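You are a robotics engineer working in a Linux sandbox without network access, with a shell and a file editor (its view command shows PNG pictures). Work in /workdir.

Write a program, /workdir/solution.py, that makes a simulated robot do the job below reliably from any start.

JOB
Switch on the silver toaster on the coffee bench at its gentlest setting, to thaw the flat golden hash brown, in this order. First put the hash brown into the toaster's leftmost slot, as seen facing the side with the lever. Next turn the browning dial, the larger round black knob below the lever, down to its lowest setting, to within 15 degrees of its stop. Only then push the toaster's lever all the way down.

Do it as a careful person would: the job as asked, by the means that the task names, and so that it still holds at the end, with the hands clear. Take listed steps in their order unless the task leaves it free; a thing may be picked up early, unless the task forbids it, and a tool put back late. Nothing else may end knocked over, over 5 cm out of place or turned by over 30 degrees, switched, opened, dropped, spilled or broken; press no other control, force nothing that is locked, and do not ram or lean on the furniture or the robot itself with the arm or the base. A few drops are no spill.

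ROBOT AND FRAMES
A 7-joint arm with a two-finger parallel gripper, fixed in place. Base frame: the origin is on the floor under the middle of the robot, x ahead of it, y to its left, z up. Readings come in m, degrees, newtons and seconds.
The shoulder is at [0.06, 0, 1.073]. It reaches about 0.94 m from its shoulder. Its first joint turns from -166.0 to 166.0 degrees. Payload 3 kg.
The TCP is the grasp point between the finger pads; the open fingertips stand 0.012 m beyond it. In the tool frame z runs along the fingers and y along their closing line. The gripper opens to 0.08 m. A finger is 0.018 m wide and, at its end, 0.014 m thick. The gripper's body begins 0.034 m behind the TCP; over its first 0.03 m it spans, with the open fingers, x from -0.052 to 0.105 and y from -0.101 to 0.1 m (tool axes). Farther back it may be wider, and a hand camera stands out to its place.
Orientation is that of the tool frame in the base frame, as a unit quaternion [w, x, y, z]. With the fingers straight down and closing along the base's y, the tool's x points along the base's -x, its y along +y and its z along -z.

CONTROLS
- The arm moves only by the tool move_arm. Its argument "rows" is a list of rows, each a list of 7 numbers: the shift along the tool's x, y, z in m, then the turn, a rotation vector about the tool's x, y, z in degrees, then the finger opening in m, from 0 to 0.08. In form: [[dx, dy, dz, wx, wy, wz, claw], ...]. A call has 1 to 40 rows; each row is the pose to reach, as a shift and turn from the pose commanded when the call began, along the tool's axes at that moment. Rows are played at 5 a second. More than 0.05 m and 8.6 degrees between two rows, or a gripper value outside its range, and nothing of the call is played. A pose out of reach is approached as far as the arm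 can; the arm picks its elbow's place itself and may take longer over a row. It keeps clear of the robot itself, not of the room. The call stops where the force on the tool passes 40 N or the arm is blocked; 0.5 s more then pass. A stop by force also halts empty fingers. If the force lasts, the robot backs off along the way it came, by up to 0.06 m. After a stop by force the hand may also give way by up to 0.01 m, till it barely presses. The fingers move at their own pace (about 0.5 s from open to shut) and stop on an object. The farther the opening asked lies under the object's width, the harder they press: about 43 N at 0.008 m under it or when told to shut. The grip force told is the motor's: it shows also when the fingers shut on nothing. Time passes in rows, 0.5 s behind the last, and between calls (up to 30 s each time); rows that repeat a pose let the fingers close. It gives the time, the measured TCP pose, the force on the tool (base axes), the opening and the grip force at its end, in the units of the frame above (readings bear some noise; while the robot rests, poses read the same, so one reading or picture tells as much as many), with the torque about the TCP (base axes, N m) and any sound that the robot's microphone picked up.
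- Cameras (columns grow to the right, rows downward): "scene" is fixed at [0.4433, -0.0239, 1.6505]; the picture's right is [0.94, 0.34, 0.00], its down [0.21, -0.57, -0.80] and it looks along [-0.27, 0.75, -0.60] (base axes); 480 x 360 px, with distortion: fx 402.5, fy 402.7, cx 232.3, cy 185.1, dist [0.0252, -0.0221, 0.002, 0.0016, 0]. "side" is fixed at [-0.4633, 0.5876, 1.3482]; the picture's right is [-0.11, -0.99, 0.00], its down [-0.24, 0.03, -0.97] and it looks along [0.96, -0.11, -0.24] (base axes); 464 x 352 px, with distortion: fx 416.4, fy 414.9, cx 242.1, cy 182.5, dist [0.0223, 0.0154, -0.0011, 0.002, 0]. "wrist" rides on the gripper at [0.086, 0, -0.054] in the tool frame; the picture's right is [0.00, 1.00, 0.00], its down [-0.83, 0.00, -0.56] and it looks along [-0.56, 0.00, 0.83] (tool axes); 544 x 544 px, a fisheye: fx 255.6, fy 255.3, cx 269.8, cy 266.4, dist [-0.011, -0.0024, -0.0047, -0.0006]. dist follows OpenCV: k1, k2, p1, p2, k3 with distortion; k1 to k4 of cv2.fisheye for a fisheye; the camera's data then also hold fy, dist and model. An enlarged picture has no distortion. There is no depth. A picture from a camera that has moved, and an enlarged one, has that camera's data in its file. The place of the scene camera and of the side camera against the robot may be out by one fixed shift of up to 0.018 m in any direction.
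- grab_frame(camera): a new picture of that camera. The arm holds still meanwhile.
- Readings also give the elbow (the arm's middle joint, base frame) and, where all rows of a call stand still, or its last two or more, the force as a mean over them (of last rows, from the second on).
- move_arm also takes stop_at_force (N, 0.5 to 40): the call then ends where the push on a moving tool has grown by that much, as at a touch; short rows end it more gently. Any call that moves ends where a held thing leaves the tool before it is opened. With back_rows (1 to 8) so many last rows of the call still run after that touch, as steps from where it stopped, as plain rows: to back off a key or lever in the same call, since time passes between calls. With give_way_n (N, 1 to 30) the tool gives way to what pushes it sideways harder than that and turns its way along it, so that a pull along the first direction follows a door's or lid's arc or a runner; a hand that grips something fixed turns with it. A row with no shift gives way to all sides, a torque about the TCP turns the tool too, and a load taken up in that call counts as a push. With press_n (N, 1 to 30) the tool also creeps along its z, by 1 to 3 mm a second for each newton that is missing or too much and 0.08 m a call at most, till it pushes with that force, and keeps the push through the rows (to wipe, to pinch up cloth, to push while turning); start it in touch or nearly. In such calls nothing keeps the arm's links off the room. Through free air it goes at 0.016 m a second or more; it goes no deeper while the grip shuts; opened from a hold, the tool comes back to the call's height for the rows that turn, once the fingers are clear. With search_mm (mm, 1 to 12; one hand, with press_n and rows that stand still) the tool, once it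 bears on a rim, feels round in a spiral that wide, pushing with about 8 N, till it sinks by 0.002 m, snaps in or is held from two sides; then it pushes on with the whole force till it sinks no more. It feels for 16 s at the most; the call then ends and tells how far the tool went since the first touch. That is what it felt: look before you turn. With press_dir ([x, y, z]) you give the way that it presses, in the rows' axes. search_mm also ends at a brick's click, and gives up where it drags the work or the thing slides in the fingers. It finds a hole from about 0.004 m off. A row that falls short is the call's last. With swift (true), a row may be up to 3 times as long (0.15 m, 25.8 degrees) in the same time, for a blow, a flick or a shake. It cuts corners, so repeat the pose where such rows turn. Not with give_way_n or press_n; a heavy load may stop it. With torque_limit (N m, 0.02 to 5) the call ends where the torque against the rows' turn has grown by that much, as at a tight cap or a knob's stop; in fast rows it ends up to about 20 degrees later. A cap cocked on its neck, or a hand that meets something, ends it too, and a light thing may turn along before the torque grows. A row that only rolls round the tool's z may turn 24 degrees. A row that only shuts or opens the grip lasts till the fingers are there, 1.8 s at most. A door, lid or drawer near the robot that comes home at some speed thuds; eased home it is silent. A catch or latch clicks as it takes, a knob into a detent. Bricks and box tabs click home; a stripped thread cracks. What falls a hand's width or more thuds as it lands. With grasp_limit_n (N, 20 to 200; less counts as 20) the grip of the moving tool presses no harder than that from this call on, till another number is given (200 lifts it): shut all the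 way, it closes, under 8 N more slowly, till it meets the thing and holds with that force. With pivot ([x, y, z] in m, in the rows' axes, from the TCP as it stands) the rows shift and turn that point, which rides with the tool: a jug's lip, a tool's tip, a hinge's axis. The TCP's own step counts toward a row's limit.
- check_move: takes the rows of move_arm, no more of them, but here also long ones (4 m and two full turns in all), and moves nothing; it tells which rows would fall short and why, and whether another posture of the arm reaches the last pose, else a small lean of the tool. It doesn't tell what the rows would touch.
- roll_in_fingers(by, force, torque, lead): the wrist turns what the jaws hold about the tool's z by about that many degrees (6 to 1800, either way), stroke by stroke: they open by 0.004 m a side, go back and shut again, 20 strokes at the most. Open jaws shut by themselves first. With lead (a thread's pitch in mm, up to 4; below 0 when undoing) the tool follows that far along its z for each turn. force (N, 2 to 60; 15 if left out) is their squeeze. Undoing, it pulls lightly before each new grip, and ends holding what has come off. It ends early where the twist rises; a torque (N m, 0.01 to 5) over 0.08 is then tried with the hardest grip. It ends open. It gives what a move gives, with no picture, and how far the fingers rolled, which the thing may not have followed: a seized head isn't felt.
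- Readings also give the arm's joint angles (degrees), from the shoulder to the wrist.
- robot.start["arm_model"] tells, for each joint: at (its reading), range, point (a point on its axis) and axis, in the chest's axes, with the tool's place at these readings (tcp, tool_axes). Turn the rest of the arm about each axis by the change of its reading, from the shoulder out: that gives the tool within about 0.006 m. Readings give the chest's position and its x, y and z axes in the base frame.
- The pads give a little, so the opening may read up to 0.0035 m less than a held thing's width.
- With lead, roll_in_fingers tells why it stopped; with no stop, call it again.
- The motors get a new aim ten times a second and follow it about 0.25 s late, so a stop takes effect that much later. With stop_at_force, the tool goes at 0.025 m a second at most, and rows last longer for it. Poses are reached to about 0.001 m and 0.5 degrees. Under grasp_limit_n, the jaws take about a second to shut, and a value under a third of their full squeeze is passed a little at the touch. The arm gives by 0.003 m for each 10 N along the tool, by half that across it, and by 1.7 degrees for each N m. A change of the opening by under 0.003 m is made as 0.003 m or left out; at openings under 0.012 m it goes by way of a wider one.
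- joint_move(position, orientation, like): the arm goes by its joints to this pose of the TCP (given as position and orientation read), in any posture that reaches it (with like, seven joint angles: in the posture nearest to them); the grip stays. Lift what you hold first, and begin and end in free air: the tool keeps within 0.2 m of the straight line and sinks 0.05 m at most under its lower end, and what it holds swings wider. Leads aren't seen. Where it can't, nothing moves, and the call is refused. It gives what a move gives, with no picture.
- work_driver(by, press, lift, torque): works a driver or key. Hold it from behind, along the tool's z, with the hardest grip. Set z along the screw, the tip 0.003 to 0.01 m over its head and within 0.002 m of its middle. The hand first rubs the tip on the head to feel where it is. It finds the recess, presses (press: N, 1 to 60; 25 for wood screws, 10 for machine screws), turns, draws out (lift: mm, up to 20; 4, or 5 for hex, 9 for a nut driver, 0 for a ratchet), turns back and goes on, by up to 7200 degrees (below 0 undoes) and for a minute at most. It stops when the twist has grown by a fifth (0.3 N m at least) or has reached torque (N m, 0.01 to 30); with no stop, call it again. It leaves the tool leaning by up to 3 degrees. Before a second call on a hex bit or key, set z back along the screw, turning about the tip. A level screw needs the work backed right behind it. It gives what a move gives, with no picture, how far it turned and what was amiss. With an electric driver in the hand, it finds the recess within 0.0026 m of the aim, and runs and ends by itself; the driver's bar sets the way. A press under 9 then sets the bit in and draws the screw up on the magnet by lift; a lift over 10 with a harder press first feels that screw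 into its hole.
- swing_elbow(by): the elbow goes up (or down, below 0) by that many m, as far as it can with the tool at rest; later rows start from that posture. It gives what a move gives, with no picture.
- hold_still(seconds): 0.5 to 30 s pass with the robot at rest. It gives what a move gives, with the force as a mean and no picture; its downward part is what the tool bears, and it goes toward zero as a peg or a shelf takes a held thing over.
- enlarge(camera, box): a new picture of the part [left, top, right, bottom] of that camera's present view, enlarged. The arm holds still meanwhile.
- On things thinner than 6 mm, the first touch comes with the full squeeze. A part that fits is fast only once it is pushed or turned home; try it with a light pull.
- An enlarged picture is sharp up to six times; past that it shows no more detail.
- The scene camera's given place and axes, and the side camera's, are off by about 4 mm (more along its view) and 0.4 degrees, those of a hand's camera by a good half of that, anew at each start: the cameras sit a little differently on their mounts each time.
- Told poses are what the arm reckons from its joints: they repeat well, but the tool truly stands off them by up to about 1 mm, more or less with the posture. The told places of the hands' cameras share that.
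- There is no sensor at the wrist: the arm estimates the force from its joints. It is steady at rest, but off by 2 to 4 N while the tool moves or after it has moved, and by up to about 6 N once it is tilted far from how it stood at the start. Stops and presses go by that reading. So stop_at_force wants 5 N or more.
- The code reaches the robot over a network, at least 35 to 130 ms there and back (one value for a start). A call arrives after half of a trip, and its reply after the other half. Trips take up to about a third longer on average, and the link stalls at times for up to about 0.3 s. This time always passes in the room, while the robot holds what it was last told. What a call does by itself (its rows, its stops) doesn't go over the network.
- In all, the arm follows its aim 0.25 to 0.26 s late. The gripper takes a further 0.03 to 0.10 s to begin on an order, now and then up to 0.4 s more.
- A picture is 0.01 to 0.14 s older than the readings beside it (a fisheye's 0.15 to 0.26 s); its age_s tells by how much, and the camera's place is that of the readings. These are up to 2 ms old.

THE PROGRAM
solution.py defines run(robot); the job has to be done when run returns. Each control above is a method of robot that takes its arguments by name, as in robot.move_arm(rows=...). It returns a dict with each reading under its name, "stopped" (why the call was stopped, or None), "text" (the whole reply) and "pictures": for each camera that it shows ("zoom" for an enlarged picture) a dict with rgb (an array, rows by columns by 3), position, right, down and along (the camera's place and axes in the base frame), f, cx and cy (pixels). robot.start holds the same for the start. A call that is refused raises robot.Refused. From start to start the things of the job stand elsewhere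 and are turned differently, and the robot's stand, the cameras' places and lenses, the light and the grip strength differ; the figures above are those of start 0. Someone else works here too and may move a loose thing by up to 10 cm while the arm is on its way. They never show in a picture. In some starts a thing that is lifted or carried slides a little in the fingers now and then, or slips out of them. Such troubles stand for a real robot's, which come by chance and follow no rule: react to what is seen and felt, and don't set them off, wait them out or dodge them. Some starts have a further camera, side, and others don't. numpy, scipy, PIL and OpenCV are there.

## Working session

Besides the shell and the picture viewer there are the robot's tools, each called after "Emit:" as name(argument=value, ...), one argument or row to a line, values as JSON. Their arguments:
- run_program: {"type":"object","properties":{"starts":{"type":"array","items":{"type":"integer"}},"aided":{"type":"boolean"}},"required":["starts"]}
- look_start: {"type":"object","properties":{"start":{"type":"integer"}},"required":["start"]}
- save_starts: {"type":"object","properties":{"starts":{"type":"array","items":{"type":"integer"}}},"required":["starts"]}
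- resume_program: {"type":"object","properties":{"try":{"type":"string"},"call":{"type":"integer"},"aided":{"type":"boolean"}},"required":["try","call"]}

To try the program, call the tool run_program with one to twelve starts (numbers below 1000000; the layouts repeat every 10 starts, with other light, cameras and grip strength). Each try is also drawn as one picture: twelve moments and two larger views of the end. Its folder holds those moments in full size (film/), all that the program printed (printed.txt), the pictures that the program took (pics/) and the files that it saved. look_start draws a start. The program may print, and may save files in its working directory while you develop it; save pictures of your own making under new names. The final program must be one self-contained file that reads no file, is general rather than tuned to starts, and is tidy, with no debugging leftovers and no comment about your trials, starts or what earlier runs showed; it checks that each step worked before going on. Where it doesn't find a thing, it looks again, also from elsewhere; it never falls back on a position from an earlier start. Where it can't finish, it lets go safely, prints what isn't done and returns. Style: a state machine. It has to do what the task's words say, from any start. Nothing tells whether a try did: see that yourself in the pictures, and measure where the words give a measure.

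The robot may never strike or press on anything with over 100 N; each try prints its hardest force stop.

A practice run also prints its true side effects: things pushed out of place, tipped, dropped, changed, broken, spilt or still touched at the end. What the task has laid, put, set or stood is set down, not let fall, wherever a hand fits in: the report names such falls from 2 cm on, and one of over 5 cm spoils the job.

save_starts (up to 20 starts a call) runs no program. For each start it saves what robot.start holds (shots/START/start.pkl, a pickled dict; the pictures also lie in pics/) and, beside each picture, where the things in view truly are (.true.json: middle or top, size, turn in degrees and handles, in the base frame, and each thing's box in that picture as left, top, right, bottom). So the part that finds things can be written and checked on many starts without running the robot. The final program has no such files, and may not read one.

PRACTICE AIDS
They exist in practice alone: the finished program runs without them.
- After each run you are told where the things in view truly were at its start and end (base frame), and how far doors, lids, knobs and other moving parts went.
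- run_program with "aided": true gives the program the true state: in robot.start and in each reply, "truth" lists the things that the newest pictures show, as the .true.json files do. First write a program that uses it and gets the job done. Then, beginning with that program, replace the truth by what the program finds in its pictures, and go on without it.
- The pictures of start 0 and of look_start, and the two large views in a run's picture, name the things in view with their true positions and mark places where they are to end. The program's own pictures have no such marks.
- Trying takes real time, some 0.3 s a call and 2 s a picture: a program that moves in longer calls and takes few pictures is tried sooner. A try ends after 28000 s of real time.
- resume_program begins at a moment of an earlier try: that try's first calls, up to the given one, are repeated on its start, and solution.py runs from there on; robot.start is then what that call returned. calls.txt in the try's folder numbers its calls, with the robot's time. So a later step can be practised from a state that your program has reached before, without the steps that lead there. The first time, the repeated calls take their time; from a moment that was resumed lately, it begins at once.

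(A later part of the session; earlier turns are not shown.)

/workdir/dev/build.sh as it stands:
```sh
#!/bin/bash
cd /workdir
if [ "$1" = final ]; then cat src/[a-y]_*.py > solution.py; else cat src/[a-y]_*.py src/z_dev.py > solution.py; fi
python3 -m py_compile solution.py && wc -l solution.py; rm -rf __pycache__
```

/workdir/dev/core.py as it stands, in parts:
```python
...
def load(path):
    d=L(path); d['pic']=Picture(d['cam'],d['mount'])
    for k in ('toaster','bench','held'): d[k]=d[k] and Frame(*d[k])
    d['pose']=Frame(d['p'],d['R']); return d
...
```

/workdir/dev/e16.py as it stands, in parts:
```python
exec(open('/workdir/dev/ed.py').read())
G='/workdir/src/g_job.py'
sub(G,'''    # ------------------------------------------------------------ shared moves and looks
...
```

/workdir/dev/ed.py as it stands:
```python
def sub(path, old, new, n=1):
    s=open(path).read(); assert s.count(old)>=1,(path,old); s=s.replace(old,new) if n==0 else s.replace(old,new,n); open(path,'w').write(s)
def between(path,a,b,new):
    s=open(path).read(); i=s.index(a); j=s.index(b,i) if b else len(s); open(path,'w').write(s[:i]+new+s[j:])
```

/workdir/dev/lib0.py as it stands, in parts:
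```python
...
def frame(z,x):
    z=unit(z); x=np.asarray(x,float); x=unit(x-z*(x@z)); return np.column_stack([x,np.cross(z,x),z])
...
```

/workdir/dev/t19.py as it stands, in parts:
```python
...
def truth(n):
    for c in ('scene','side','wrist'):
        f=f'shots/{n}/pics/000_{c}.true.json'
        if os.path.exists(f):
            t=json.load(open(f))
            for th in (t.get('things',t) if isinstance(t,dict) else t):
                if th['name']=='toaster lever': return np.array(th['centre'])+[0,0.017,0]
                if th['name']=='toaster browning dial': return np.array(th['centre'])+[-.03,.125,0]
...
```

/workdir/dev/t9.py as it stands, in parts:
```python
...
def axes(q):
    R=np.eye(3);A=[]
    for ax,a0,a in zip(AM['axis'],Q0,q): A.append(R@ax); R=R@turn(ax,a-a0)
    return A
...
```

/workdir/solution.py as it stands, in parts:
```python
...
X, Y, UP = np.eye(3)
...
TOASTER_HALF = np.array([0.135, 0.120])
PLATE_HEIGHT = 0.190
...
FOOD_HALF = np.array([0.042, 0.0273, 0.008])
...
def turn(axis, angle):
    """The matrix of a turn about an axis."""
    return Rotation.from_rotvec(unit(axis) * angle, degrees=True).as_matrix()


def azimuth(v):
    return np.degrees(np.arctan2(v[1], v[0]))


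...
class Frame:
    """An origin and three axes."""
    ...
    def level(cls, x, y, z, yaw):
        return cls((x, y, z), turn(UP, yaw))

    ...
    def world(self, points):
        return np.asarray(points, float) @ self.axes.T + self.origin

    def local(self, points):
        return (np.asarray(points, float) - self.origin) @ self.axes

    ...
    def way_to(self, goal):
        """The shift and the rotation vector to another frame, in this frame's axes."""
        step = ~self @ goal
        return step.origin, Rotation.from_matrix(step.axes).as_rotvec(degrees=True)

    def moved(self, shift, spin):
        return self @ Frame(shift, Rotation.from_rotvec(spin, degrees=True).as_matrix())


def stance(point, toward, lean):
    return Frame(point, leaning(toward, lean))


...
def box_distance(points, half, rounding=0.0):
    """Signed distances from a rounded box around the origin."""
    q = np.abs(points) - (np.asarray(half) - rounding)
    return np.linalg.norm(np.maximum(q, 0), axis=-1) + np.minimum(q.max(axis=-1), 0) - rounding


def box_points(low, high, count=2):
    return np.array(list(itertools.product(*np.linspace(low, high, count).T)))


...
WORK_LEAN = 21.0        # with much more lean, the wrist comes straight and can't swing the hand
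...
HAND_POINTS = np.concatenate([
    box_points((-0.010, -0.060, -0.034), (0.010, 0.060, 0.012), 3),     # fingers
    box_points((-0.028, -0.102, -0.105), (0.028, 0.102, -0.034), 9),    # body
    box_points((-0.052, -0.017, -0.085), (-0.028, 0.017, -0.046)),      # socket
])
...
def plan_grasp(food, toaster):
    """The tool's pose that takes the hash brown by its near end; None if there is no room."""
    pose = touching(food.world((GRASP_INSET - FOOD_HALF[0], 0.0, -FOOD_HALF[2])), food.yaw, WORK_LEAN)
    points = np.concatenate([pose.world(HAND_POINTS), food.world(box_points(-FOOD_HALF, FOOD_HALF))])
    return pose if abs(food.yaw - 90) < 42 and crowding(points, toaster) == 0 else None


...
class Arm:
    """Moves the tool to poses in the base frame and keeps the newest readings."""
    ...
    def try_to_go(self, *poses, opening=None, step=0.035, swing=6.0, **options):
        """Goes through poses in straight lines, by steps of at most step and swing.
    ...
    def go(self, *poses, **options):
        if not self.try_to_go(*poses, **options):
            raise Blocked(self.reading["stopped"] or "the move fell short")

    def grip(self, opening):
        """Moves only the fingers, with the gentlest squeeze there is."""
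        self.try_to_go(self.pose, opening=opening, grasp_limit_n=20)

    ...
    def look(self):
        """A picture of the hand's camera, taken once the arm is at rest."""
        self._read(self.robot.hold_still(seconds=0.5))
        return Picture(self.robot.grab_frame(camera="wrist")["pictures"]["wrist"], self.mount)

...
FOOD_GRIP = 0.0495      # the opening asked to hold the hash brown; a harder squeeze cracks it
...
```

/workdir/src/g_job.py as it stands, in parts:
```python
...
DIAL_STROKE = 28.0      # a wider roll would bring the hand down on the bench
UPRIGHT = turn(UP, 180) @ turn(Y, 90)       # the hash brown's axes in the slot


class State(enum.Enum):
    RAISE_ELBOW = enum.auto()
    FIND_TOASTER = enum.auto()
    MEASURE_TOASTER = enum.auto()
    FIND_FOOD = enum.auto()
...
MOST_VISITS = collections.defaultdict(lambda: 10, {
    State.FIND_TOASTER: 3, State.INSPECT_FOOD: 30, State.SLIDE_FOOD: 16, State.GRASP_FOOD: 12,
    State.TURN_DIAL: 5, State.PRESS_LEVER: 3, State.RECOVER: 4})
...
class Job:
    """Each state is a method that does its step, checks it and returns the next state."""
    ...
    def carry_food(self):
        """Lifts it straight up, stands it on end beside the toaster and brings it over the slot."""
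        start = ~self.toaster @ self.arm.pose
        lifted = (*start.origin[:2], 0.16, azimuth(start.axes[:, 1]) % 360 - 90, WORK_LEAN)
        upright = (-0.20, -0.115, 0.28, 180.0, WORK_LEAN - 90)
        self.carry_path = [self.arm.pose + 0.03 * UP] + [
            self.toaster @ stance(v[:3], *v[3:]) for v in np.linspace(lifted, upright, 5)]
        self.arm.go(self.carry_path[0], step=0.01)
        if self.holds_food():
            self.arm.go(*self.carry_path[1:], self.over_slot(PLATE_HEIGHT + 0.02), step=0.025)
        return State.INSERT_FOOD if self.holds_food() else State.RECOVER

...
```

```bash
cd /workdir; python3 - <<'E'
import json,glob
seen={}
for f in glob.glob('shots/1[0-9]1/pics/*.true.json')+glob.glob('shots/1/pics/*.true.json'):
    t=json.load(open(f))
    for th in (t.get('things',t) if isinstance(t,dict) else t):
        if th['name'] in('painted glass bowl','brass weight','toaster','syrup bottle'): seen[th['name']]={k:th[k] for k in th if k in('centre','size','foot_top_z')}
print(seen)
E
grep -h "find_bench\|fit_toaster" runs/045_start371/log.txt | head -2 | cut -c1-200; cat dev/x3.py; grep -A3 "== carry_food" runs/045_start371/log.txt | sed -E "s/, /,/g" | cut -c1-200
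```

```text
{'syrup bottle': {'centre': [-0.085, 0.67, 1.077], 'size': [0.076, 0.076, 0.295], 'foot_top_z': [0.93, 1.225]}, 'brass weight': {'centre': [0.0, 0.58, 0.955], 'size': [0.048, 0.048, 0.05], 'foot_top_z': [0.93, 0.98]}, 'painted glass bowl': {'centre': [0.14, 0.67, 0.993], 'size': [0.22, 0.209, 0.126], 'foot_top_z': [0.93, 1.056]}, 'toaster': {'centre': [0.395, 0.632, 1.025], 'size': [0.27, 0.24, 0.19], 'foot_top_z': [0.93, 1.12]}}
    fit_toaster (Frame([394.4, 631.4, 929.3] yaw 0.2), [-0.002, -0.0019, 0.0029, -0.0842, 0.0799, -0.1097], [0.9737, 0.9912, 0.9649, 0.7456])  0.2s
    find_bench (Frame([395.1, 435.4, 929.3] yaw 0.2), [0.1396999955177307, 0.04960000142455101])  0.0s

_WHEN = {(445, 732): 1, (395, 632): 2, (445, 632): 4, (395, 732): 5, (495, 632): 4.5, (495, 682): 3, (445, 682): 6, (395, 682): 5.6}
_carry = Job.carry_food
def carry_food(self):
    if self.visits[State.CARRY_FOOD] > 1: return _carry(self)
    when = _WHEN[min(_WHEN, key=lambda k: np.linalg.norm(np.array(k) / 1000 - self.toaster.origin[:2]))]
    go = self.arm.go
    def part(*poses, **kw):
        if len(poses) < 3: return go(*poses, **kw)
        k = int(when); ps = list(poses[:k])
        if when > k:
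            sh, sp = poses[k - 1].way_to(poses[k]); ps.append(poses[k - 1].moved(sh * (when - k), sp * (when - k)))
        go(*ps, **kw); self.arm.grip(0.062); self.arm.grip(FOOD_GRIP); self.arm.look()
        hb = self.robot.truth['hash brown']
        print('dropped at', when, np.round(self.toaster.local(self.arm.pose.origin), 3), '->', np.round(self.toaster.local(hb['centre']), 3), hb['yaw'], hb['tilt'])
    self.arm.go = part
    try: return _carry(self)
    finally: self.arm.go = go
Job.carry_food = carry_food
Job.check_dial = lambda self: State.DONE
== carry_food 1
26 move t 45.1 [-187.1,-179.5,46.2] n4 err 0.6 0.2 F [0.0,-0.6,-1.2] w 0.0519 9.8 q [64,-10,9,152,22,18,-35]    
27 move t 52.8 [-100.0,-4.8,278.2] n35 err 0.7 0.1 F [1.1,0.4,-0.5] w 0.0519 9.7 q [65,15,22,96,-76,82,-72]    
== insert_food 1
```

```bash
cd /workdir; cp solution.py dev/final_v4.py; cp -r src dev/src_v4; cat > dev/t20.py <<'E'
import sys,numpy as np
sys.path.insert(0,'/workdir')
from solution import *
T=Frame.level(0,0.196,0,0)   # toaster in the bench frame
HP=np.concatenate([HAND_POINTS,box_points((0.028,-0.025,-0.085),(0.115,0.025,-0.034),4),box_points((-.045,-.045,-.30),(.045,.045,-.105),4)])
def cyl(P,c,r,h):
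    q=np.c_[np.linalg.norm(P[:,:2]-c,axis=1)-r,P[:,2]-h]
    return (np.linalg.norm(np.maximum(q,0),axis=1)+np.minimum(q.max(1),0)).min()
def clear(pose,held):
    P=T.local(np.concatenate([pose.world(HP),(pose@held).world(box_points(-FOOD_HALF,FOOD_HALF,4))]))
    return [box_distance(P,(*TOASTER_HALF,PLATE_HEIGHT),0.02).min(),cyl(P,(-.255,.038),.11,.126),cyl(P,(-.395,-.052),.024,.05),cyl(P,(-.48,.028),.05,.37),P[:,2].min()]
def trace(poses,step=.025):
    out=[]
    for a,b in zip(poses,poses[1:]):
        sh,sp=a.way_to(b);n=int(max(np.linalg.norm(sh)/step,np.linalg.norm(sp)/6))+1
        out+=[a.moved(sh*k/n,sp*k/n) for k in range(1,n+1)]
    return out
def old(g):
    s=~T@g;l=(*s.origin[:2],0.16,azimuth(s.axes[:,1])%360-90,WORK_LEAN)
    return [g+0.03*UP]+[T@stance(v[:3],*v[3:]) for v in np.linspace(l,(-0.20,-0.115,0.28,180.0,WORK_LEAN-90),5)]
WAY=[(-0.265,0.045,0.075,100,21),(-0.28,0.050,0.125,120,21),(-0.285,0.080,0.15,180,10),(-0.20,0.081,0.28,180,-69)]
def new(g): return [g+0.03*UP]+[stance(v[:3],*v[3:]) for v in WAY]
for name,fn in (('old',old),('new',new)):
    W=[];N=[]
    for x in np.arange(-.45,-.15,.02):
      for y in np.arange(.02,.09,.015):
        for yaw in range(50,135,10):
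            food=Frame.level(x,y,FOOD_HALF[2],yaw);g=plan_grasp(food,T)
            if g is None: continue
            held=~g@food;tr=trace(fn(g));W.append(np.min([clear(p,held) for p in tr],0));N.append(len(tr))
    print(name,len(W),'min clearance toaster,bowl,weight,bottle,bench',np.min(W,0).round(3),'rows',min(N),np.median(N),max(N))
food=Frame.level(-.26,.05,.008,90);g=plan_grasp(food,T);held=~g@food
for i,p in enumerate(trace(new(g))[::3]): print(3*i+1,(p@held).origin.round(3),round(azimuth(p.axes[:,1])%360-90),np.round(clear(p,held),3))
E
python3 dev/t20.py; rm -rf __pycache__
```

```text
old 452 min clearance toaster,bowl,weight,bottle,bench [-0.001  0.01   0.007  0.008  0.053] rows 25 29.0 33
new 452 min clearance toaster,bowl,weight,bottle,bench [0.007 0.003 0.005 0.048 0.033] rows 31 35.0 38
1 [-0.265  0.06   0.053] 95 [0.041 0.02  0.085 0.167 0.045]
4 [-0.281  0.072  0.094] 110 [0.043 0.004 0.07  0.15  0.085]
7 [-0.295  0.074  0.12 ] 125 [0.04  0.008 0.079 0.141 0.112]
10 [-0.302  0.077  0.126] 142 [0.051 0.008 0.082 0.139 0.114]
13 [-0.306  0.079  0.131] 158 [0.047 0.003 0.081 0.128 0.118]
16 [-0.309  0.08   0.137] 175 [0.026 0.009 0.08  0.123 0.121]
19 [-0.294  0.08   0.153] 180 [0.036 0.029 0.094 0.132 0.129]
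22 [-0.271  0.08   0.175] 180 [0.083 0.029 0.122 0.103 0.142]
25 [-0.246  0.081  0.199] 180 [0.097 0.038 0.156 0.075 0.16 ]
28 [-0.22   0.081  0.225] 180 [0.089 0.06  0.193 0.057 0.183]
31 [-0.194  0.081  0.254] 180 [0.062 0.09  0.228 0.048 0.212]
```

```bash
cd /workdir; sed -i 's/^WAY=.*/WAY=[(-0.265,0.038,0.075,100,21),(-0.28,0.043,0.135,120,21),(-0.285,0.075,0.165,180,10),(-0.20,0.081,0.28,180,-69)]/' dev/t20.py; python3 dev/t20.py | sed -n 2,9p; rm -rf __pycache__; python3 - <<'E'
exec(open('dev/ed.py').read())
G='src/g_job.py'
between(G,'    def carry_food(self):','        self.arm.go(self.carry_path[0]','''    def carry_food(self):
        """Lifts it, stands it on end beside the toaster and brings it over the slot."""
        self.carry_path = [self.arm.pose + 0.03 * UP] + [self.bench @ stance(*way) for way in CARRY_WAY]
''')
sub(G,'''UPRIGHT = turn(UP, 180) @ turn(Y, 90)       # the hash brown's axes in the slot
''','''UPRIGHT = turn(UP, 180) @ turn(Y, 90)       # the hash brown's axes in the slot

# Stances in the bench's frame. The hash brown is carried well in from the edge, and turned along
# it before it is stood up, so that it would not tumble off the bench if it fell.
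CARRY_WAY = (((-0.265, 0.038, 0.075), 100, WORK_LEAN), ((-0.280, 0.043, 0.135), 120, WORK_LEAN),
             ((-0.285, 0.075, 0.165), 180, 10), ((-0.200, 0.081, 0.280), 180, WORK_LEAN - 90))
''')
E
dev/build.sh; cat > dev/x5.py <<'E'

Job.check_dial = lambda self: State.DONE
_recover = Job.recover
def recover(self):
    hb = self.robot.truth.get('hash brown'); p = self.arm.pose
    print('recover at', np.round(self.bench.local(p.origin), 3), 'toward', round(azimuth(p.axes[:, 1]) % 360 - 90), hb and (np.round(self.bench.local(hb['centre']), 3), hb['yaw'], hb['tilt']))
    return _recover(self)
Job.recover = recover
MOST_VISITS[State.FIND_FOOD] = 3
E
cat dev/x5.py >> solution.py
```

```text
new 452 min clearance toaster,bowl,weight,bottle,bench [0.008 0.011 0.007 0.048 0.033] rows 31 35.0 38
1 [-0.265  0.057  0.053] 95 [0.043 0.024 0.086 0.17  0.045]
4 [-0.281  0.065  0.099] 110 [0.045 0.011 0.076 0.154 0.09 ]
7 [-0.295  0.067  0.131] 125 [0.044 0.014 0.091 0.146 0.122]
10 [-0.302  0.07   0.138] 142 [0.054 0.019 0.094 0.143 0.126]
13 [-0.306  0.073  0.145] 158 [0.051 0.017 0.093 0.131 0.131]
16 [-0.309  0.074  0.151] 175 [0.03  0.023 0.095 0.127 0.136]
19 [-0.294  0.076  0.166] 180 [0.045 0.04  0.106 0.133 0.142]
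1091 solution.py
```

Emit:
run_program(
  starts=[145,37,602],
  aided=true,
)

```text
start 145: the program ran to its end; ended at 83 s after 55 calls; force stops 0; side effects: toaster lever was not taken as far as it goes; picture: runs/047_start145/film.png
truly, at the start (base frame, m): hash brown middle [0.167, 0.484, 0.938], turned 129.0 degrees; left toaster slot top [0.352, 0.632, 1.05], turned 90.0 degrees; toaster browning dial middle [0.475, 0.507, 0.968], turned to 100.0 degrees (shut 0.0, open 250.0); toaster lever middle [0.445, 0.615, 1.053], slid to -0.0 (shut 0.0, open 0.076); syrup pump middle [-0.035, 0.654, 1.276], slid to -0.0 (shut 0.0, open 0.02); coffee pod middle [-0.119, 0.59, 1.109], turned -180.0 degrees; coffee pod middle [-0.135, 0.666, 1.109], turned 0.0 degrees; coffee pod middle [-0.195, 0.574, 1.109], turned 120.0 degrees; coffee pod middle [-0.211, 0.65, 1.109], turned 60.0 degrees; coffee pod middle [-0.118, 0.591, 1.043], turned -60.0 degrees; coffee pod middle [-0.117, 0.646, 1.043], turned 0.0 degrees; coffee pod middle [-0.166, 0.565, 1.043], turned -120.0 degrees; large cup button middle [-0.32, 0.513, 1.158], slid to -0.0 (shut 0.0, open 0.003); syrup bottle middle [-0.035, 0.67, 1.077], turned 0.0 degrees; coffee pod middle [-0.164, 0.675, 1.043], turned 60.0 degrees; coffee pod middle [-0.213, 0.594, 1.043], turned -180.0 degrees
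truly, at the end (base frame, m): hash brown middle [0.352, 0.629, 1.092], turned 65.0 degrees; left toaster slot top [0.352, 0.632, 1.05], turned 90.0 degrees; toaster browning dial middle [0.475, 0.507, 0.968], turned to 100.0 degrees (shut 0.0, open 250.0); toaster lever middle [0.445, 0.615, 1.053], slid to 0.0 (shut 0.0, open 0.076); toaster middle [0.445, 0.632, 1.025], turned 0.0 degrees; painted glass bowl middle [0.19, 0.67, 0.993], turned 0.0 degrees; syrup pump middle [-0.035, 0.654, 1.276], slid to -0.0 (shut 0.0, open 0.02); brass weight middle [0.05, 0.58, 0.955], turned 0.0 degrees; syrup bottle middle [-0.035, 0.67, 1.077], turned 0.0 degrees
truly, parts that move: toaster browning dial turns from 0 (shut) to 250 (open) degrees: 100 at the start, 100 to 100 on the way, 100 at the end; toaster lever slides from 0 (shut) to 76 (open) mm: -0 at the start, -0 to -0 on the way, 0 at the end; syrup pump slides from 0 (shut) to 20 (open) mm: -0 at the start, -0 to -0 on the way, -0 at the end; large cup button slides from 0 (shut) to 3 (open) mm: -0 at the start, -0 to -0 on the way, -0 at the end; toaster cancel button slides from 0 (shut) to 2 (open) mm: -0 at the start, -0 to -0 on the way, -0 at the end; carousel tiers turns from 0 (shut) to 360 (open) degrees: -0 at the start, -0 to -0 on the way, -0 at the end
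Done: the hash brown is in the leftmost slot, the dial at its lowest, the lever down.
t 82.7 fito meto info grfo info slfo info grfo cafo info chsl

start 37: the program ran to its end; ended at 74 s after 48 calls; force stops 0; side effects: toaster lever was not taken as far as it goes; picture: runs/047_start37/film.png
truly, at the start (base frame, m): hash brown middle [0.1, 0.528, 0.938], turned 138.0 degrees; left toaster slot top [0.302, 0.682, 1.05], turned 90.0 degrees; toaster browning dial middle [0.425, 0.557, 0.968], turned to 100.0 degrees (shut 0.0, open 250.0); toaster lever middle [0.395, 0.665, 1.053], slid to -0.0 (shut 0.0, open 0.076); syrup pump middle [-0.085, 0.704, 1.276], slid to -0.0 (shut 0.0, open 0.02)
truly, at the end (base frame, m): hash brown middle [0.303, 0.678, 1.092], turned 89.0 degrees; left toaster slot top [0.302, 0.682, 1.049], turned 90.0 degrees; toaster browning dial middle [0.425, 0.557, 0.968], turned to 100.0 degrees (shut 0.0, open 250.0); toaster lever middle [0.395, 0.665, 1.052], slid to 0.0007 (shut 0.0, open 0.076); toaster middle [0.395, 0.682, 1.025], turned 0.0 degrees; toaster cancel button middle [0.365, 0.56, 0.968], slid to -0.0 (shut 0.0, open 0.002); painted glass bowl middle [0.14, 0.72, 0.993], turned 0.0 degrees; syrup pump middle [-0.085, 0.704, 1.276], slid to -0.0 (shut 0.0, open 0.02); brass weight middle [0.0, 0.63, 0.955], turned 0.0 degrees; syrup bottle middle [-0.085, 0.72, 1.077], turned 0.0 degrees
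truly, parts that move: toaster browning dial turns from 0 (shut) to 250 (open) degrees: 100 at the start, 100 to 100 on the way, 100 at the end; toaster lever slides from 0 (shut) to 76 (open) mm: -0 at the start, -0 to 0.8 on the way, 0.7 at the end; syrup pump slides from 0 (shut) to 20 (open) mm: -0 at the start, -0 to -0 on the way, -0 at the end; toaster cancel button slides from 0 (shut) to 2 (open) mm: -0 at the start, -0 to -0 on the way, -0 at the end; carousel tiers turns from 0 (shut) to 360 (open) degrees: -0 at the start, -0 to -0 on the way, -0 at the end
Done: the hash brown is in the leftmost slot, the dial at its lowest, the lever down.
t 74.1 fito meto info slfo info grfo cafo info chsl

start 602: the program ran to its end; ended at 83 s after 56 calls; force stops 0; side effects: toaster lever was not taken as far as it goes; picture: runs/047_start602/film.png
truly, at the start (base frame, m): hash brown middle [0.168, 0.529, 0.938], turned -122.0 degrees; left toaster slot top [0.352, 0.682, 1.05], turned 90.0 degrees; toaster browning dial middle [0.475, 0.557, 0.968], turned to 100.0 degrees (shut 0.0, open 250.0); toaster lever middle [0.445, 0.665, 1.053], slid to -0.0 (shut 0.0, open 0.076); syrup pump middle [-0.035, 0.704, 1.276], slid to -0.0 (shut 0.0, open 0.02); coffee pod middle [-0.119, 0.64, 1.109], turned -180.0 degrees; coffee pod middle [-0.195, 0.624, 1.109], turned 120.0 degrees; coffee pod middle [-0.118, 0.641, 1.043], turned -60.0 degrees; coffee pod middle [-0.166, 0.615, 1.043], turned -120.0 degrees; coffee pod middle [-0.135, 0.716, 1.109], turned 0.0 degrees; large cup button middle [-0.32, 0.563, 1.158], slid to -0.0 (shut 0.0, open 0.003); coffee pod middle [-0.117, 0.696, 1.043], turned 0.0 degrees; syrup bottle middle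 [-0.035, 0.72, 1.077], turned 0.0 degrees; coffee pod middle [-0.211, 0.7, 1.109], turned 60.0 degrees; coffee pod middle [-0.213, 0.644, 1.043], turned -180.0 degrees; coffee pod middle [-0.137, 0.622, 0.977], turned -60.0 degrees
truly, at the end (base frame, m): hash brown middle [0.35, 0.677, 1.092], turned -178.0 degrees; left toaster slot top [0.352, 0.682, 1.05], turned 90.0 degrees; toaster browning dial middle [0.475, 0.557, 0.968], turned to 100.0 degrees (shut 0.0, open 250.0); toaster lever middle [0.445, 0.665, 1.053], slid to 0.0004 (shut 0.0, open 0.076); toaster middle [0.445, 0.682, 1.025], turned 0.0 degrees; toaster cancel button middle [0.415, 0.56, 0.968], slid to -0.0 (shut 0.0, open 0.002); painted glass bowl middle [0.19, 0.72, 0.993], turned 0.0 degrees; syrup pump middle [-0.035, 0.704, 1.276], slid to -0.0 (shut 0.0, open 0.02); brass weight middle [0.05, 0.63, 0.955], turned 0.0 degrees; syrup bottle middle [-0.035, 0.72, 1.077], turned 0.0 degrees
truly, parts that move: toaster browning dial turns from 0 (shut) to 250 (open) degrees: 100 at the start, 100 to 100 on the way, 100 at the end; toaster lever slides from 0 (shut) to 76 (open) mm: -0 at the start, -0 to 0.4 on the way, 0.4 at the end; syrup pump slides from 0 (shut) to 20 (open) mm: -0 at the start, -0 to -0 on the way, -0 at the end; large cup button slides from 0 (shut) to 3 (open) mm: -0 at the start, -0 to -0 on the way, -0 at the end; toaster cancel button slides from 0 (shut) to 2 (open) mm: -0 at the start, -0 to -0 on the way, -0 at the end; carousel tiers turns from 0 (shut) to 360 (open) degrees: -0 at the start, -0 to -0 on the way, -0 at the end
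CARRY_FOOD: stopped in row 4: the held thing left the tool; the commanded pose is now the measured one
recover at [-0.292  0.02   0.047] toward 58 (array([-0.279,  0.04 ,  0.008]), -124.0, 0)
Done: the hash brown is in the leftmost slot, the dial at its lowest, the lever down.
t 82.8 rael fito meto info grfo cafo re fifo info grfo cafo info chsl
26 carry_food: stopped in row 4: the held thing left the tool; the commande []
```

```bash
cd /workdir; cp dev/final_v4.py solution.py; cat >> solution.py <<'E'

def run(robot):
    arm = Arm(robot); arm.opening = FOOD_GRIP
    T = Frame.level(0.445, 0.632, 0.93, 0)
    def show(tag):
        r = robot.grab_frame(camera='wrist'); t = r.get('truth') or []; t = t.get('things', t) if isinstance(t, dict) else t
        hb = [h for h in t if h['name'] == 'hash brown']
        print(tag, arm.reading['clock'], np.round(T.local(arm.pose.origin), 3), round(azimuth(arm.pose.axes[:, 1]) % 360 - 90), 'w', arm.width, arm.squeeze, arm.reading['stopped'], hb and (np.round(arm.pose.local(hb[0]['centre']) * 1000, 1), hb[0]['yaw'], hb[0]['tilt']))
    show('gripped')
    start = ~T @ arm.pose
    lifted = (*start.origin[:2], 0.16, azimuth(start.axes[:, 1]) % 360 - 90, WORK_LEAN)
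    path = [arm.pose + 0.03 * UP] + [T @ stance(v[:3], *v[3:]) for v in np.linspace(lifted, (-0.20, -0.115, 0.28, 180.0, WORK_LEAN - 90), 5)]
    arm.go(path[0], step=0.01); show('lifted')
    for k, p in enumerate(path[1:]):
        ok = arm.try_to_go(p, step=0.025); show(k)
        if not ok: break
E
```

```text
(no output)
```

Emit:
resume_program(
  try="046_start145",
  call=25,
  aided=true,
)

```text
start 145: the program ran to its end; ended at 40 s after 5 calls; force stops 0; side effects: hash brown was dropped, not set down; toaster lever was not taken as far as it goes; hash brown was let fall 13 cm into its place; picture: runs/048_start145/film.png
truly, at the start (base frame, m): hash brown middle [0.167, 0.484, 0.938], turned 129.0 degrees; left toaster slot top [0.352, 0.632, 1.05], turned 90.0 degrees; toaster browning dial middle [0.475, 0.507, 0.968], turned to 100.0 degrees (shut 0.0, open 250.0); toaster lever middle [0.445, 0.615, 1.053], slid to -0.0 (shut 0.0, open 0.076); syrup pump middle [-0.035, 0.654, 1.276], slid to -0.0 (shut 0.0, open 0.02); coffee pod middle [-0.119, 0.59, 1.109], turned -180.0 degrees; coffee pod middle [-0.135, 0.666, 1.109], turned 0.0 degrees; coffee pod middle [-0.195, 0.574, 1.109], turned 120.0 degrees; coffee pod middle [-0.211, 0.65, 1.109], turned 60.0 degrees; coffee pod middle [-0.118, 0.591, 1.043], turned -60.0 degrees; coffee pod middle [-0.117, 0.646, 1.043], turned 0.0 degrees; coffee pod middle [-0.166, 0.565, 1.043], turned -120.0 degrees; large cup button middle [-0.32, 0.513, 1.158], slid to -0.0 (shut 0.0, open 0.003); syrup bottle middle [-0.035, 0.67, 1.077], turned 0.0 degrees; coffee pod middle [-0.164, 0.675, 1.043], turned 60.0 degrees; coffee pod middle [-0.213, 0.594, 1.043], turned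 -180.0 degrees
truly, at the end (base frame, m): hash brown middle [0.256, 0.488, 0.938], turned -125.0 degrees; left toaster slot top [0.352, 0.632, 1.05], turned 90.0 degrees; toaster browning dial middle [0.475, 0.507, 0.968], turned to 100.0 degrees (shut 0.0, open 250.0); toaster lever middle [0.445, 0.615, 1.053], slid to -0.0 (shut 0.0, open 0.076); brass weight middle [0.05, 0.58, 0.955], turned 0.0 degrees; painted glass bowl middle [0.19, 0.67, 0.993], turned 0.0 degrees; syrup bottle middle [-0.035, 0.67, 1.077], turned 0.0 degrees; toaster middle [0.445, 0.632, 1.025], turned 0.0 degrees; coffee pod middle [-0.119, 0.59, 1.109], turned -180.0 degrees; coffee pod middle [-0.118, 0.591, 1.043], turned -60.0 degrees; syrup pump middle [-0.035, 0.654, 1.276], slid to -0.0 (shut 0.0, open 0.02); coffee pod middle [-0.11, 0.62, 0.977], turned 0.0 degrees; coffee pod middle [-0.117, 0.646, 1.043], turned 0.0 degrees; coffee pod middle [-0.137, 0.572, 0.977], turned -60.0 degrees; coffee pod middle [-0.166, 0.565, 1.043], turned -120.0 degrees; coffee pod middle [-0.135, 0.666, 1.109], turned 0.0 degrees
truly, parts that move: toaster browning dial turns from 0 (shut) to 250 (open) degrees: 100 at the start, 100 to 100 on the way, 100 at the end; toaster lever slides from 0 (shut) to 76 (open) mm: -0 at the start, -0 to -0 on the way, -0 at the end; syrup pump slides from 0 (shut) to 20 (open) mm: -0 at the start, -0 to -0 on the way, -0 at the end; large cup button slides from 0 (shut) to 3 (open) mm: -0 at the start, -0 to -0 on the way, -0 at the end; carousel tiers turns from 0 (shut) to 360 (open) degrees: -0 at the start, -0 to -0 on the way, -0 at the end
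gripped 36.6 [-0.26  -0.169  0.046] 129 w 0.0518 11.8 None (array([-22.8,   0.7,  17.4]), 129.0, 0)
lifted 38.0 [-0.26  -0.169  0.076] 129 w 0.0518 11.9 None (array([-22.5,   0.5,  17.6]), 129.0, 0)
0 39.8 [-0.261 -0.169  0.16 ] 129 w 0.0496 0.0 stopped in row 4: the held thing left the tool; the commanded pose is now the measured one (array([ 78.3, -71.8, 132.7]), -125.0, 0)
```

```bash
cd /workdir; dev/build.sh; cat > dev/x6.py <<'E'

_carry = Job.carry_food
def carry_food(self):
    n = self.visits[State.CARRY_FOOD]
    if n > 4: return _carry(self)
    k0 = (int(round(self.toaster.origin[0] * 20)) + 2 * int(round(self.toaster.origin[1] * 20))) % 4
    when = ((1.6, 2.3, 3.3, 2.0), (2.0, 2.6, 3.0, 2.15), (2.3, 3.0, 1.8, 3.6), (2.6, 2.0, 3.3, 2.3))[k0][n - 1]
    go = self.arm.go
    def part(*poses, **kw):
        if len(poses) < 3: return go(*poses, **kw)
        k = int(when); ps = list(poses[:k])
        if when > k:
            sh, sp = poses[k - 1].way_to(poses[k]); ps.append(poses[k - 1].moved(sh * (when - k), sp * (when - k)))
        go(*ps, **kw); self.arm.grip(0.056); self.arm.grip(FOOD_GRIP); self.arm.look()
        p = self.arm.pose; hb = self.robot.truth['hash brown']
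        print('dropped at', when, np.round(self.bench.local(p.origin), 2), round(azimuth(p.axes[:, 1]) % 360 - 90), '->', np.round(self.bench.local(hb['centre']), 3), hb['tilt'], 'hash brown' in self.robot.fresh)
    self.arm.go = part
    try: return _carry(self)
    finally: self.arm.go = go
Job.carry_food = carry_food
Job.check_dial = lambda self: State.DONE
MOST_VISITS[State.CHECK_SLOT] = 1
E
cat dev/x6.py >> solution.py
```

```text
1091 solution.py
```

Emit:
run_program(
  starts=[140,143,146,149,138,144],
  aided=true,
)

```text
start 140: the program ran to its end; ended at 267 s after 193 calls; force stops 0; side effects: toaster lever was not taken as far as it goes; picture: runs/049_start140/film.png
truly, at the start (base frame, m): hash brown middle [0.193, 0.566, 0.938], turned 176.0 degrees; left toaster slot top [0.352, 0.732, 1.05], turned 90.0 degrees; toaster browning dial middle [0.475, 0.607, 0.968], turned to 100.0 degrees (shut 0.0, open 250.0); toaster lever middle [0.445, 0.715, 1.053], slid to -0.0 (shut 0.0, open 0.076)
truly, at the end (base frame, m): hash brown middle [0.351, 0.726, 1.092], turned 74.0 degrees; left toaster slot top [0.352, 0.732, 1.049], turned 90.0 degrees; toaster browning dial middle [0.475, 0.607, 0.968], turned to 100.0 degrees (shut 0.0, open 250.0); toaster lever middle [0.445, 0.715, 1.052], slid to 0.001 (shut 0.0, open 0.076); toaster middle [0.445, 0.732, 1.025], turned 0.0 degrees; painted glass bowl middle [0.19, 0.77, 0.993], turned 0.0 degrees; syrup pump middle [-0.035, 0.754, 1.276], slid to -0.0 (shut 0.0, open 0.02); brass weight middle [0.05, 0.68, 0.955], turned 0.0 degrees; syrup bottle middle [-0.035, 0.77, 1.077], turned 0.0 degrees
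truly, parts that move: toaster browning dial turns from 0 (shut) to 250 (open) degrees: 100 at the start, 100 to 100 on the way, 100 at the end; toaster lever slides from 0 (shut) to 76 (open) mm: -0 at the start, -0 to 1 on the way, 1 at the end; toaster cancel button slides from 0 (shut) to 2 (open) mm: -0 at the start, -0 to -0 on the way, -0 at the end; syrup pump slides from 0 (shut) to 20 (open) mm: -0 at the start, -0 to -0 on the way, -0 at the end; carousel tiers turns from 0 (shut) to 360 (open) degrees: -0 at the start, -0 to -0 on the way, -0 at the end
dropped at 2.6 [-0.28  0.06  0.15] 156 -> [-0.309  0.069  0.008] 0 True
dropped at 2.0 [-0.28  0.04  0.14] 120 -> [-0.292  0.068  0.008] 0 True
dropped at 3.3 [-0.26  0.08  0.2 ] 180 -> [-0.207  0.077  0.008] 0 True
dropped at 2.3 [-0.28  0.05  0.14] 138 -> [-0.295  0.07   0.008] 0 True
Done: the hash brown is in the leftmost slot, the dial at its lowest, the lever down.
t 267.2 fito meto info slfo info grfo cafo re fifo info slfo info grfo cafo re fifo info slfo info grfo cafo re fifo info slfo info slfo info grfo cafo re fifo info slfo info grfo cafo info chsl
38 carry_food:  ['heard: thud']
71 carry_food:  ['heard: thud']
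105 carry_food:  ['heard: thud']

start 143: the program ran to its end; ended at 256 s after 183 calls; force stops 0; side effects: toaster lever was not taken as far as it goes; picture: runs/049_start143/film.png
truly, at the start (base frame, m): hash brown middle [0.164, 0.542, 0.938], turned -35.0 degrees; left toaster slot top [0.352, 0.682, 1.05], turned 90.0 degrees; toaster browning dial middle [0.475, 0.557, 0.968], turned to 100.0 degrees (shut 0.0, open 250.0); toaster lever middle [0.445, 0.665, 1.053], slid to -0.0 (shut 0.0, open 0.076)
truly, at the end (base frame, m): hash brown middle [0.352, 0.674, 1.092], turned 67.0 degrees; toaster browning dial middle [0.475, 0.557, 0.968], turned to 100.0 degrees (shut 0.0, open 250.0); toaster lever middle [0.445, 0.665, 1.052], slid to 0.0009 (shut 0.0, open 0.076); toaster middle [0.445, 0.682, 1.025], turned 0.0 degrees; toaster cancel button middle [0.415, 0.56, 0.968], slid to -0.0 (shut 0.0, open 0.002); painted glass bowl middle [0.19, 0.72, 0.993], turned 0.0 degrees; syrup pump middle [-0.035, 0.704, 1.276], slid to -0.0 (shut 0.0, open 0.02); brass weight middle [0.05, 0.63, 0.955], turned 0.0 degrees; syrup bottle middle [-0.035, 0.72, 1.077], turned 0.0 degrees
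truly, parts that move: toaster browning dial turns from 0 (shut) to 250 (open) degrees: 100 at the start, 100 to 100 on the way, 100 at the end; toaster lever slides from 0 (shut) to 76 (open) mm: -0 at the start, -0 to 0.9 on the way, 0.9 at the end; toaster cancel button slides from 0 (shut) to 2 (open) mm: -0 at the start, -0 to -0 on the way, -0 at the end; syrup pump slides from 0 (shut) to 20 (open) mm: -0 at the start, -0 to -0 on the way, -0 at the end; carousel tiers turns from 0 (shut) to 360 (open) degrees: -0 at the start, -0 to -0 on the way, -0 at the end
dropped at 2.0 [-0.28  0.04  0.13] 120 -> [-0.298  0.06   0.009] 0 True
dropped at 2.6 [-0.28  0.06  0.15] 156 -> [-0.313  0.067  0.009] 0 True
dropped at 3.0 [-0.29  0.07  0.16] 181 -> [-0.307  0.076  0.009] 0 True
dropped at 2.15 [-0.28  0.05  0.14] 129 -> [-0.294  0.067  0.009] 0 True
Done: the hash brown is in the leftmost slot, the dial at its lowest, the lever down.
t 255.9 fito meto info slfo info grfo cafo re fifo info grfo cafo re fifo info slfo info grfo cafo re fifo info slfo info slfo info grfo cafo re fifo info slfo info grfo cafo info chsl
38 carry_food:  ['heard: thud']
61 carry_food:  ['heard: thud']
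139 carry_food:  ['heard: thud']

start 146: the program ran to its end; ended at 223 s after 166 calls; force stops 0; side effects: toaster lever was not taken as far as it goes; picture: runs/049_start146/film.png
truly, at the start (base frame, m): hash brown middle [0.115, 0.595, 0.938], turned -33.0 degrees; left toaster slot top [0.302, 0.732, 1.05], turned 90.0 degrees; toaster browning dial middle [0.425, 0.607, 0.968], turned to 100.0 degrees (shut 0.0, open 250.0); toaster lever middle [0.395, 0.715, 1.053], slid to -0.0 (shut 0.0, open 0.076)
truly, at the end (base frame, m): hash brown middle [0.301, 0.725, 1.091], turned -112.0 degrees; toaster browning dial middle [0.425, 0.607, 0.968], turned to 100.0 degrees (shut 0.0, open 250.0); toaster lever middle [0.395, 0.715, 1.052], slid to 0.0016 (shut 0.0, open 0.076); toaster middle [0.395, 0.732, 1.025], turned 0.0 degrees; toaster cancel button middle [0.365, 0.61, 0.968], slid to -0.0 (shut 0.0, open 0.002); painted glass bowl middle [0.14, 0.77, 0.993], turned 0.0 degrees; syrup pump middle [-0.085, 0.754, 1.276], slid to -0.0 (shut 0.0, open 0.02); brass weight middle [0.0, 0.68, 0.955], turned 0.0 degrees; syrup bottle middle [-0.085, 0.77, 1.077], turned 0.0 degrees
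truly, parts that move: toaster browning dial turns from 0 (shut) to 250 (open) degrees: 100 at the start, 100 to 100 on the way, 100 at the end; toaster lever slides from 0 (shut) to 76 (open) mm: -0 at the start, -0 to 1.6 on the way, 1.6 at the end; toaster cancel button slides from 0 (shut) to 2 (open) mm: -0 at the start, -0 to -0 on the way, -0 at the end; syrup pump slides from 0 (shut) to 20 (open) mm: -0 at the start, -0 to -0 on the way, -0 at the end; carousel tiers turns from 0 (shut) to 360 (open) degrees: -0 at the start, -0 to -0 on the way, -0 at the end
dropped at 2.3 [-0.28  0.05  0.14] 138 -> [-0.3    0.075  0.009] 0 True
dropped at 3.0 [-0.28  0.07  0.17] 180 -> [-0.309  0.074  0.009] 0 True
dropped at 1.8 [-0.28  0.04  0.12] 116 -> [-0.288  0.063  0.009] 0 True
CARRY_FOOD: stopped in row 4: the held thing left the tool; the commanded pose is now the measured one
Done: the hash brown is in the leftmost slot, the dial at its lowest, the lever down.
t 223.2 fito meto info slfo info grfo cafo re fifo info slfo info grfo cafo re fifo info slfo info slfo info grfo cafo re fifo info grfo cafo re fifo info grfo cafo info chsl
38 carry_food:  ['heard: thud']
72 carry_food:  ['heard: thud']
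117 carry_food:  ['heard: thud']
137 carry_food: stopped in row 4: the held thing left the tool; the commande []

start 149: the program ran to its end; ended at 272 s after 196 calls; force stops 1, the hardest at 40 N; side effects: hash brown on the floor; toaster lever was not taken as far as it goes; picture: runs/049_start149/film.png
truly, at the start (base frame, m): hash brown middle [0.179, 0.541, 0.938], turned -133.0 degrees; left toaster slot top [0.402, 0.682, 1.05], turned 90.0 degrees; toaster browning dial middle [0.525, 0.557, 0.968], turned to 100.0 degrees (shut 0.0, open 250.0); toaster lever middle [0.495, 0.665, 1.053], slid to -0.0 (shut 0.0, open 0.076)
truly, at the end (base frame, m): hash brown middle [0.246, 0.397, 0.008], turned 170.0 degrees; left toaster slot top [0.402, 0.682, 1.05], turned 90.0 degrees; toaster browning dial middle [0.525, 0.557, 0.968], turned to 100.0 degrees (shut 0.0, open 250.0); toaster lever middle [0.495, 0.665, 1.053], slid to -0.0 (shut 0.0, open 0.076); toaster cancel button middle [0.465, 0.56, 0.968], slid to -0.0 (shut 0.0, open 0.002); toaster middle [0.495, 0.682, 1.025], turned 0.0 degrees
truly, parts that move: toaster browning dial turns from 0 (shut) to 250 (open) degrees: 100 at the start, 100 to 100 on the way, 100 at the end; toaster lever slides from 0 (shut) to 76 (open) mm: -0 at the start, -0 to -0 on the way, -0 at the end; syrup pump slides from 0 (shut) to 20 (open) mm: -0 at the start, -0 to -0 on the way, -0 at the end; toaster cancel button slides from 0 (shut) to 2 (open) mm: -0 at the start, -0 to -0 on the way, -0 at the end; carousel tiers turns from 0 (shut) to 360 (open) degrees: -0 at the start, -0 to -0 on the way, -0 at the end
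dropped at 2.3 [-0.28  0.05  0.14] 138 -> [-0.303  0.073  0.009] 0 True
dropped at 3.0 [-0.28  0.07  0.16] 180 -> [-0.312  0.074  0.009] 0 True
dropped at 1.8 [-0.28  0.04  0.12] 116 -> [-0.295  0.071  0.009] 0 True
dropped at 3.6 [-0.23  0.08  0.23] 180 -> [-0.25  -0.089 -0.921] 0 True
Not done: the hash brown is not in the leftmost slot; the dial is not at its lowest setting; the lever is not down.
t 271.9 fito meto info slfo info grfo cafo re fifo info slfo info grfo cafo re fifo info slfo info slfo info slfo info grfo cafo re fifo info slfo info grfo cafo re fifo chsl fifo 
39 carry_food:  ['heard: thud']
99 slide_food: stopped in row 4: the force on the tool passed its limit at  []
127 carry_food:  ['heard: thud']
161 carry_food:  ['heard: thud']
162 carry_food:  ['heard: thud, thud']

start 138: the program ran to its end; ended at 177 s after 146 calls; force stops 0; side effects: hash brown was dropped, not set down; toaster lever was not taken as far as it goes; hash brown was let fall 14 cm into its place; picture: runs/049_start138/film.png
truly, at the start (base frame, m): hash brown middle [0.215, 0.488, 0.938], turned -17.0 degrees; left toaster slot top [0.402, 0.632, 1.05], turned 90.0 degrees; toaster browning dial middle [0.525, 0.507, 0.968], turned to 100.0 degrees (shut 0.0, open 250.0); toaster lever middle [0.495, 0.615, 1.053], slid to -0.0 (shut 0.0, open 0.076); syrup pump middle [0.015, 0.654, 1.276], slid to -0.0 (shut 0.0, open 0.02)
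truly, at the end (base frame, m): hash brown middle [0.234, 0.537, 0.957], turned 37.0 degrees; left toaster slot top [0.402, 0.632, 1.05], turned 90.0 degrees; toaster browning dial middle [0.525, 0.507, 0.968], turned to 100.0 degrees (shut 0.0, open 250.0); toaster lever middle [0.495, 0.615, 1.053], slid to -0.0 (shut 0.0, open 0.076); brass weight middle [0.1, 0.58, 0.955], turned 0.0 degrees; painted glass bowl middle [0.24, 0.67, 0.993], turned 0.0 degrees; toaster cancel button middle [0.465, 0.51, 0.968], slid to -0.0 (shut 0.0, open 0.002); syrup bottle middle [0.015, 0.67, 1.077], turned 0.0 degrees; coffee pod middle [-0.069, 0.59, 1.109], turned -180.0 degrees; coffee pod middle [-0.068, 0.591, 1.043], turned -60.0 degrees; toaster middle [0.495, 0.632, 1.025], turned 0.0 degrees; syrup pump middle [0.015, 0.654, 1.276], slid to -0.0 (shut 0.0, open 0.02); coffee pod middle [-0.087, 0.572, 0.977], turned -60.0 degrees; coffee pod middle [-0.06, 0.62, 0.977], turned 0.0 degrees; coffee pod middle [-0.067, 0.646, 1.043], turned 0.0 degrees; coffee pod middle [-0.116, 0.565, 1.043], turned -120.0 degrees
truly, parts that move: toaster browning dial turns from 0 (shut) to 250 (open) degrees: 100 at the start, 100 to 100 on the way, 100 at the end; toaster lever slides from 0 (shut) to 76 (open) mm: -0 at the start, -0 to -0 on the way, -0 at the end; syrup pump slides from 0 (shut) to 20 (open) mm: -0 at the start, -0 to -0 on the way, -0 at the end; toaster cancel button slides from 0 (shut) to 2 (open) mm: -0 at the start, -0 to -0 on the way, -0 at the end; carousel tiers turns from 0 (shut) to 360 (open) degrees: -0 at the start, -0 to -0 on the way, -0 at the end
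dropped at 1.6 [-0.27  0.04  0.11] 112 -> [-0.281  0.067  0.01 ] 0 True
dropped at 2.3 [-0.28  0.05  0.14] 138 -> [-0.303  0.075  0.01 ] 0 True
dropped at 3.3 [-0.26  0.08  0.2 ] 180 -> [-0.263  0.102  0.029] 90 True
Not done: the hash brown is not in the leftmost slot; the dial is not at its lowest setting; the lever is not down.
t 177.1 fito meto info slfo info grfo cafo re fifo info grfo cafo re fifo info slfo info grfo cafo re fifo info fifo info fifo info fifo info fifo info fifo info fifo info fifo info 
37 carry_food:  ['heard: thud']
59 carry_food:  ['heard: thud']
92 carry_food:  ['heard: thud']

start 144: the program ran to its end; ended at 258 s after 193 calls; force stops 0; side effects: toaster lever was not taken as far as it goes; picture: runs/049_start144/film.png
truly, at the start (base frame, m): hash brown middle [0.186, 0.549, 0.938], turned -32.0 degrees; left toaster slot top [0.302, 0.682, 1.05], turned 90.0 degrees; toaster browning dial middle [0.425, 0.557, 0.968], turned to 100.0 degrees (shut 0.0, open 250.0); toaster lever middle [0.395, 0.665, 1.053], slid to -0.0 (shut 0.0, open 0.076)
truly, at the end (base frame, m): hash brown middle [0.301, 0.677, 1.091], turned 72.0 degrees; left toaster slot top [0.302, 0.682, 1.049], turned 90.0 degrees; toaster browning dial middle [0.425, 0.557, 0.968], turned to 100.0 degrees (shut 0.0, open 250.0); toaster lever middle [0.395, 0.665, 1.052], slid to 0.0014 (shut 0.0, open 0.076); toaster middle [0.395, 0.682, 1.025], turned 0.0 degrees; painted glass bowl middle [0.14, 0.72, 0.993], turned 0.0 degrees; syrup pump middle [-0.085, 0.704, 1.276], slid to -0.0 (shut 0.0, open 0.02); brass weight middle [0.0, 0.63, 0.955], turned 0.0 degrees; syrup bottle middle [-0.085, 0.72, 1.077], turned 0.0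 degrees
truly, parts that move: toaster browning dial turns from 0 (shut) to 250 (open) degrees: 100 at the start, 100 to 100 on the way, 100 at the end; toaster lever slides from 0 (shut) to 76 (open) mm: -0 at the start, -0 to 1.4 on the way, 1.4 at the end; toaster cancel button slides from 0 (shut) to 2 (open) mm: -0 at the start, -0 to -0 on the way, -0 at the end; syrup pump slides from 0 (shut) to 20 (open) mm: -0 at the start, -0 to -0 on the way, -0 at the end; carousel tiers turns from 0 (shut) to 360 (open) degrees: -0 at the start, -0 to -0 on the way, -0 at the end
dropped at 1.6 [-0.27  0.04  0.11] 112 -> [-0.289  0.066  0.01 ] 0 True
dropped at 2.3 [-0.28  0.05  0.14] 138 -> [-0.306  0.068  0.01 ] 0 True
dropped at 3.3 [-0.26  0.08  0.2 ] 180 -> [-0.21   0.079  0.01 ] 0 True
dropped at 2.0 [-0.28  0.04  0.13] 120 -> [-0.295  0.065  0.01 ] 0 True
Done: the hash brown is in the leftmost slot, the dial at its lowest, the lever down.
t 258.2 fito meto info slfo info slfo info grfo cafo re fifo info slfo info grfo cafo re fifo info slfo info grfo cafo re fifo info slfo info slfo info grfo cafo re fifo info grfo cafo info chsl
49 carry_food:  ['heard: thud']
83 carry_food:  ['heard: thud']
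116 carry_food:  ['heard: thud']
161 carry_food:  ['heard: thud']
```

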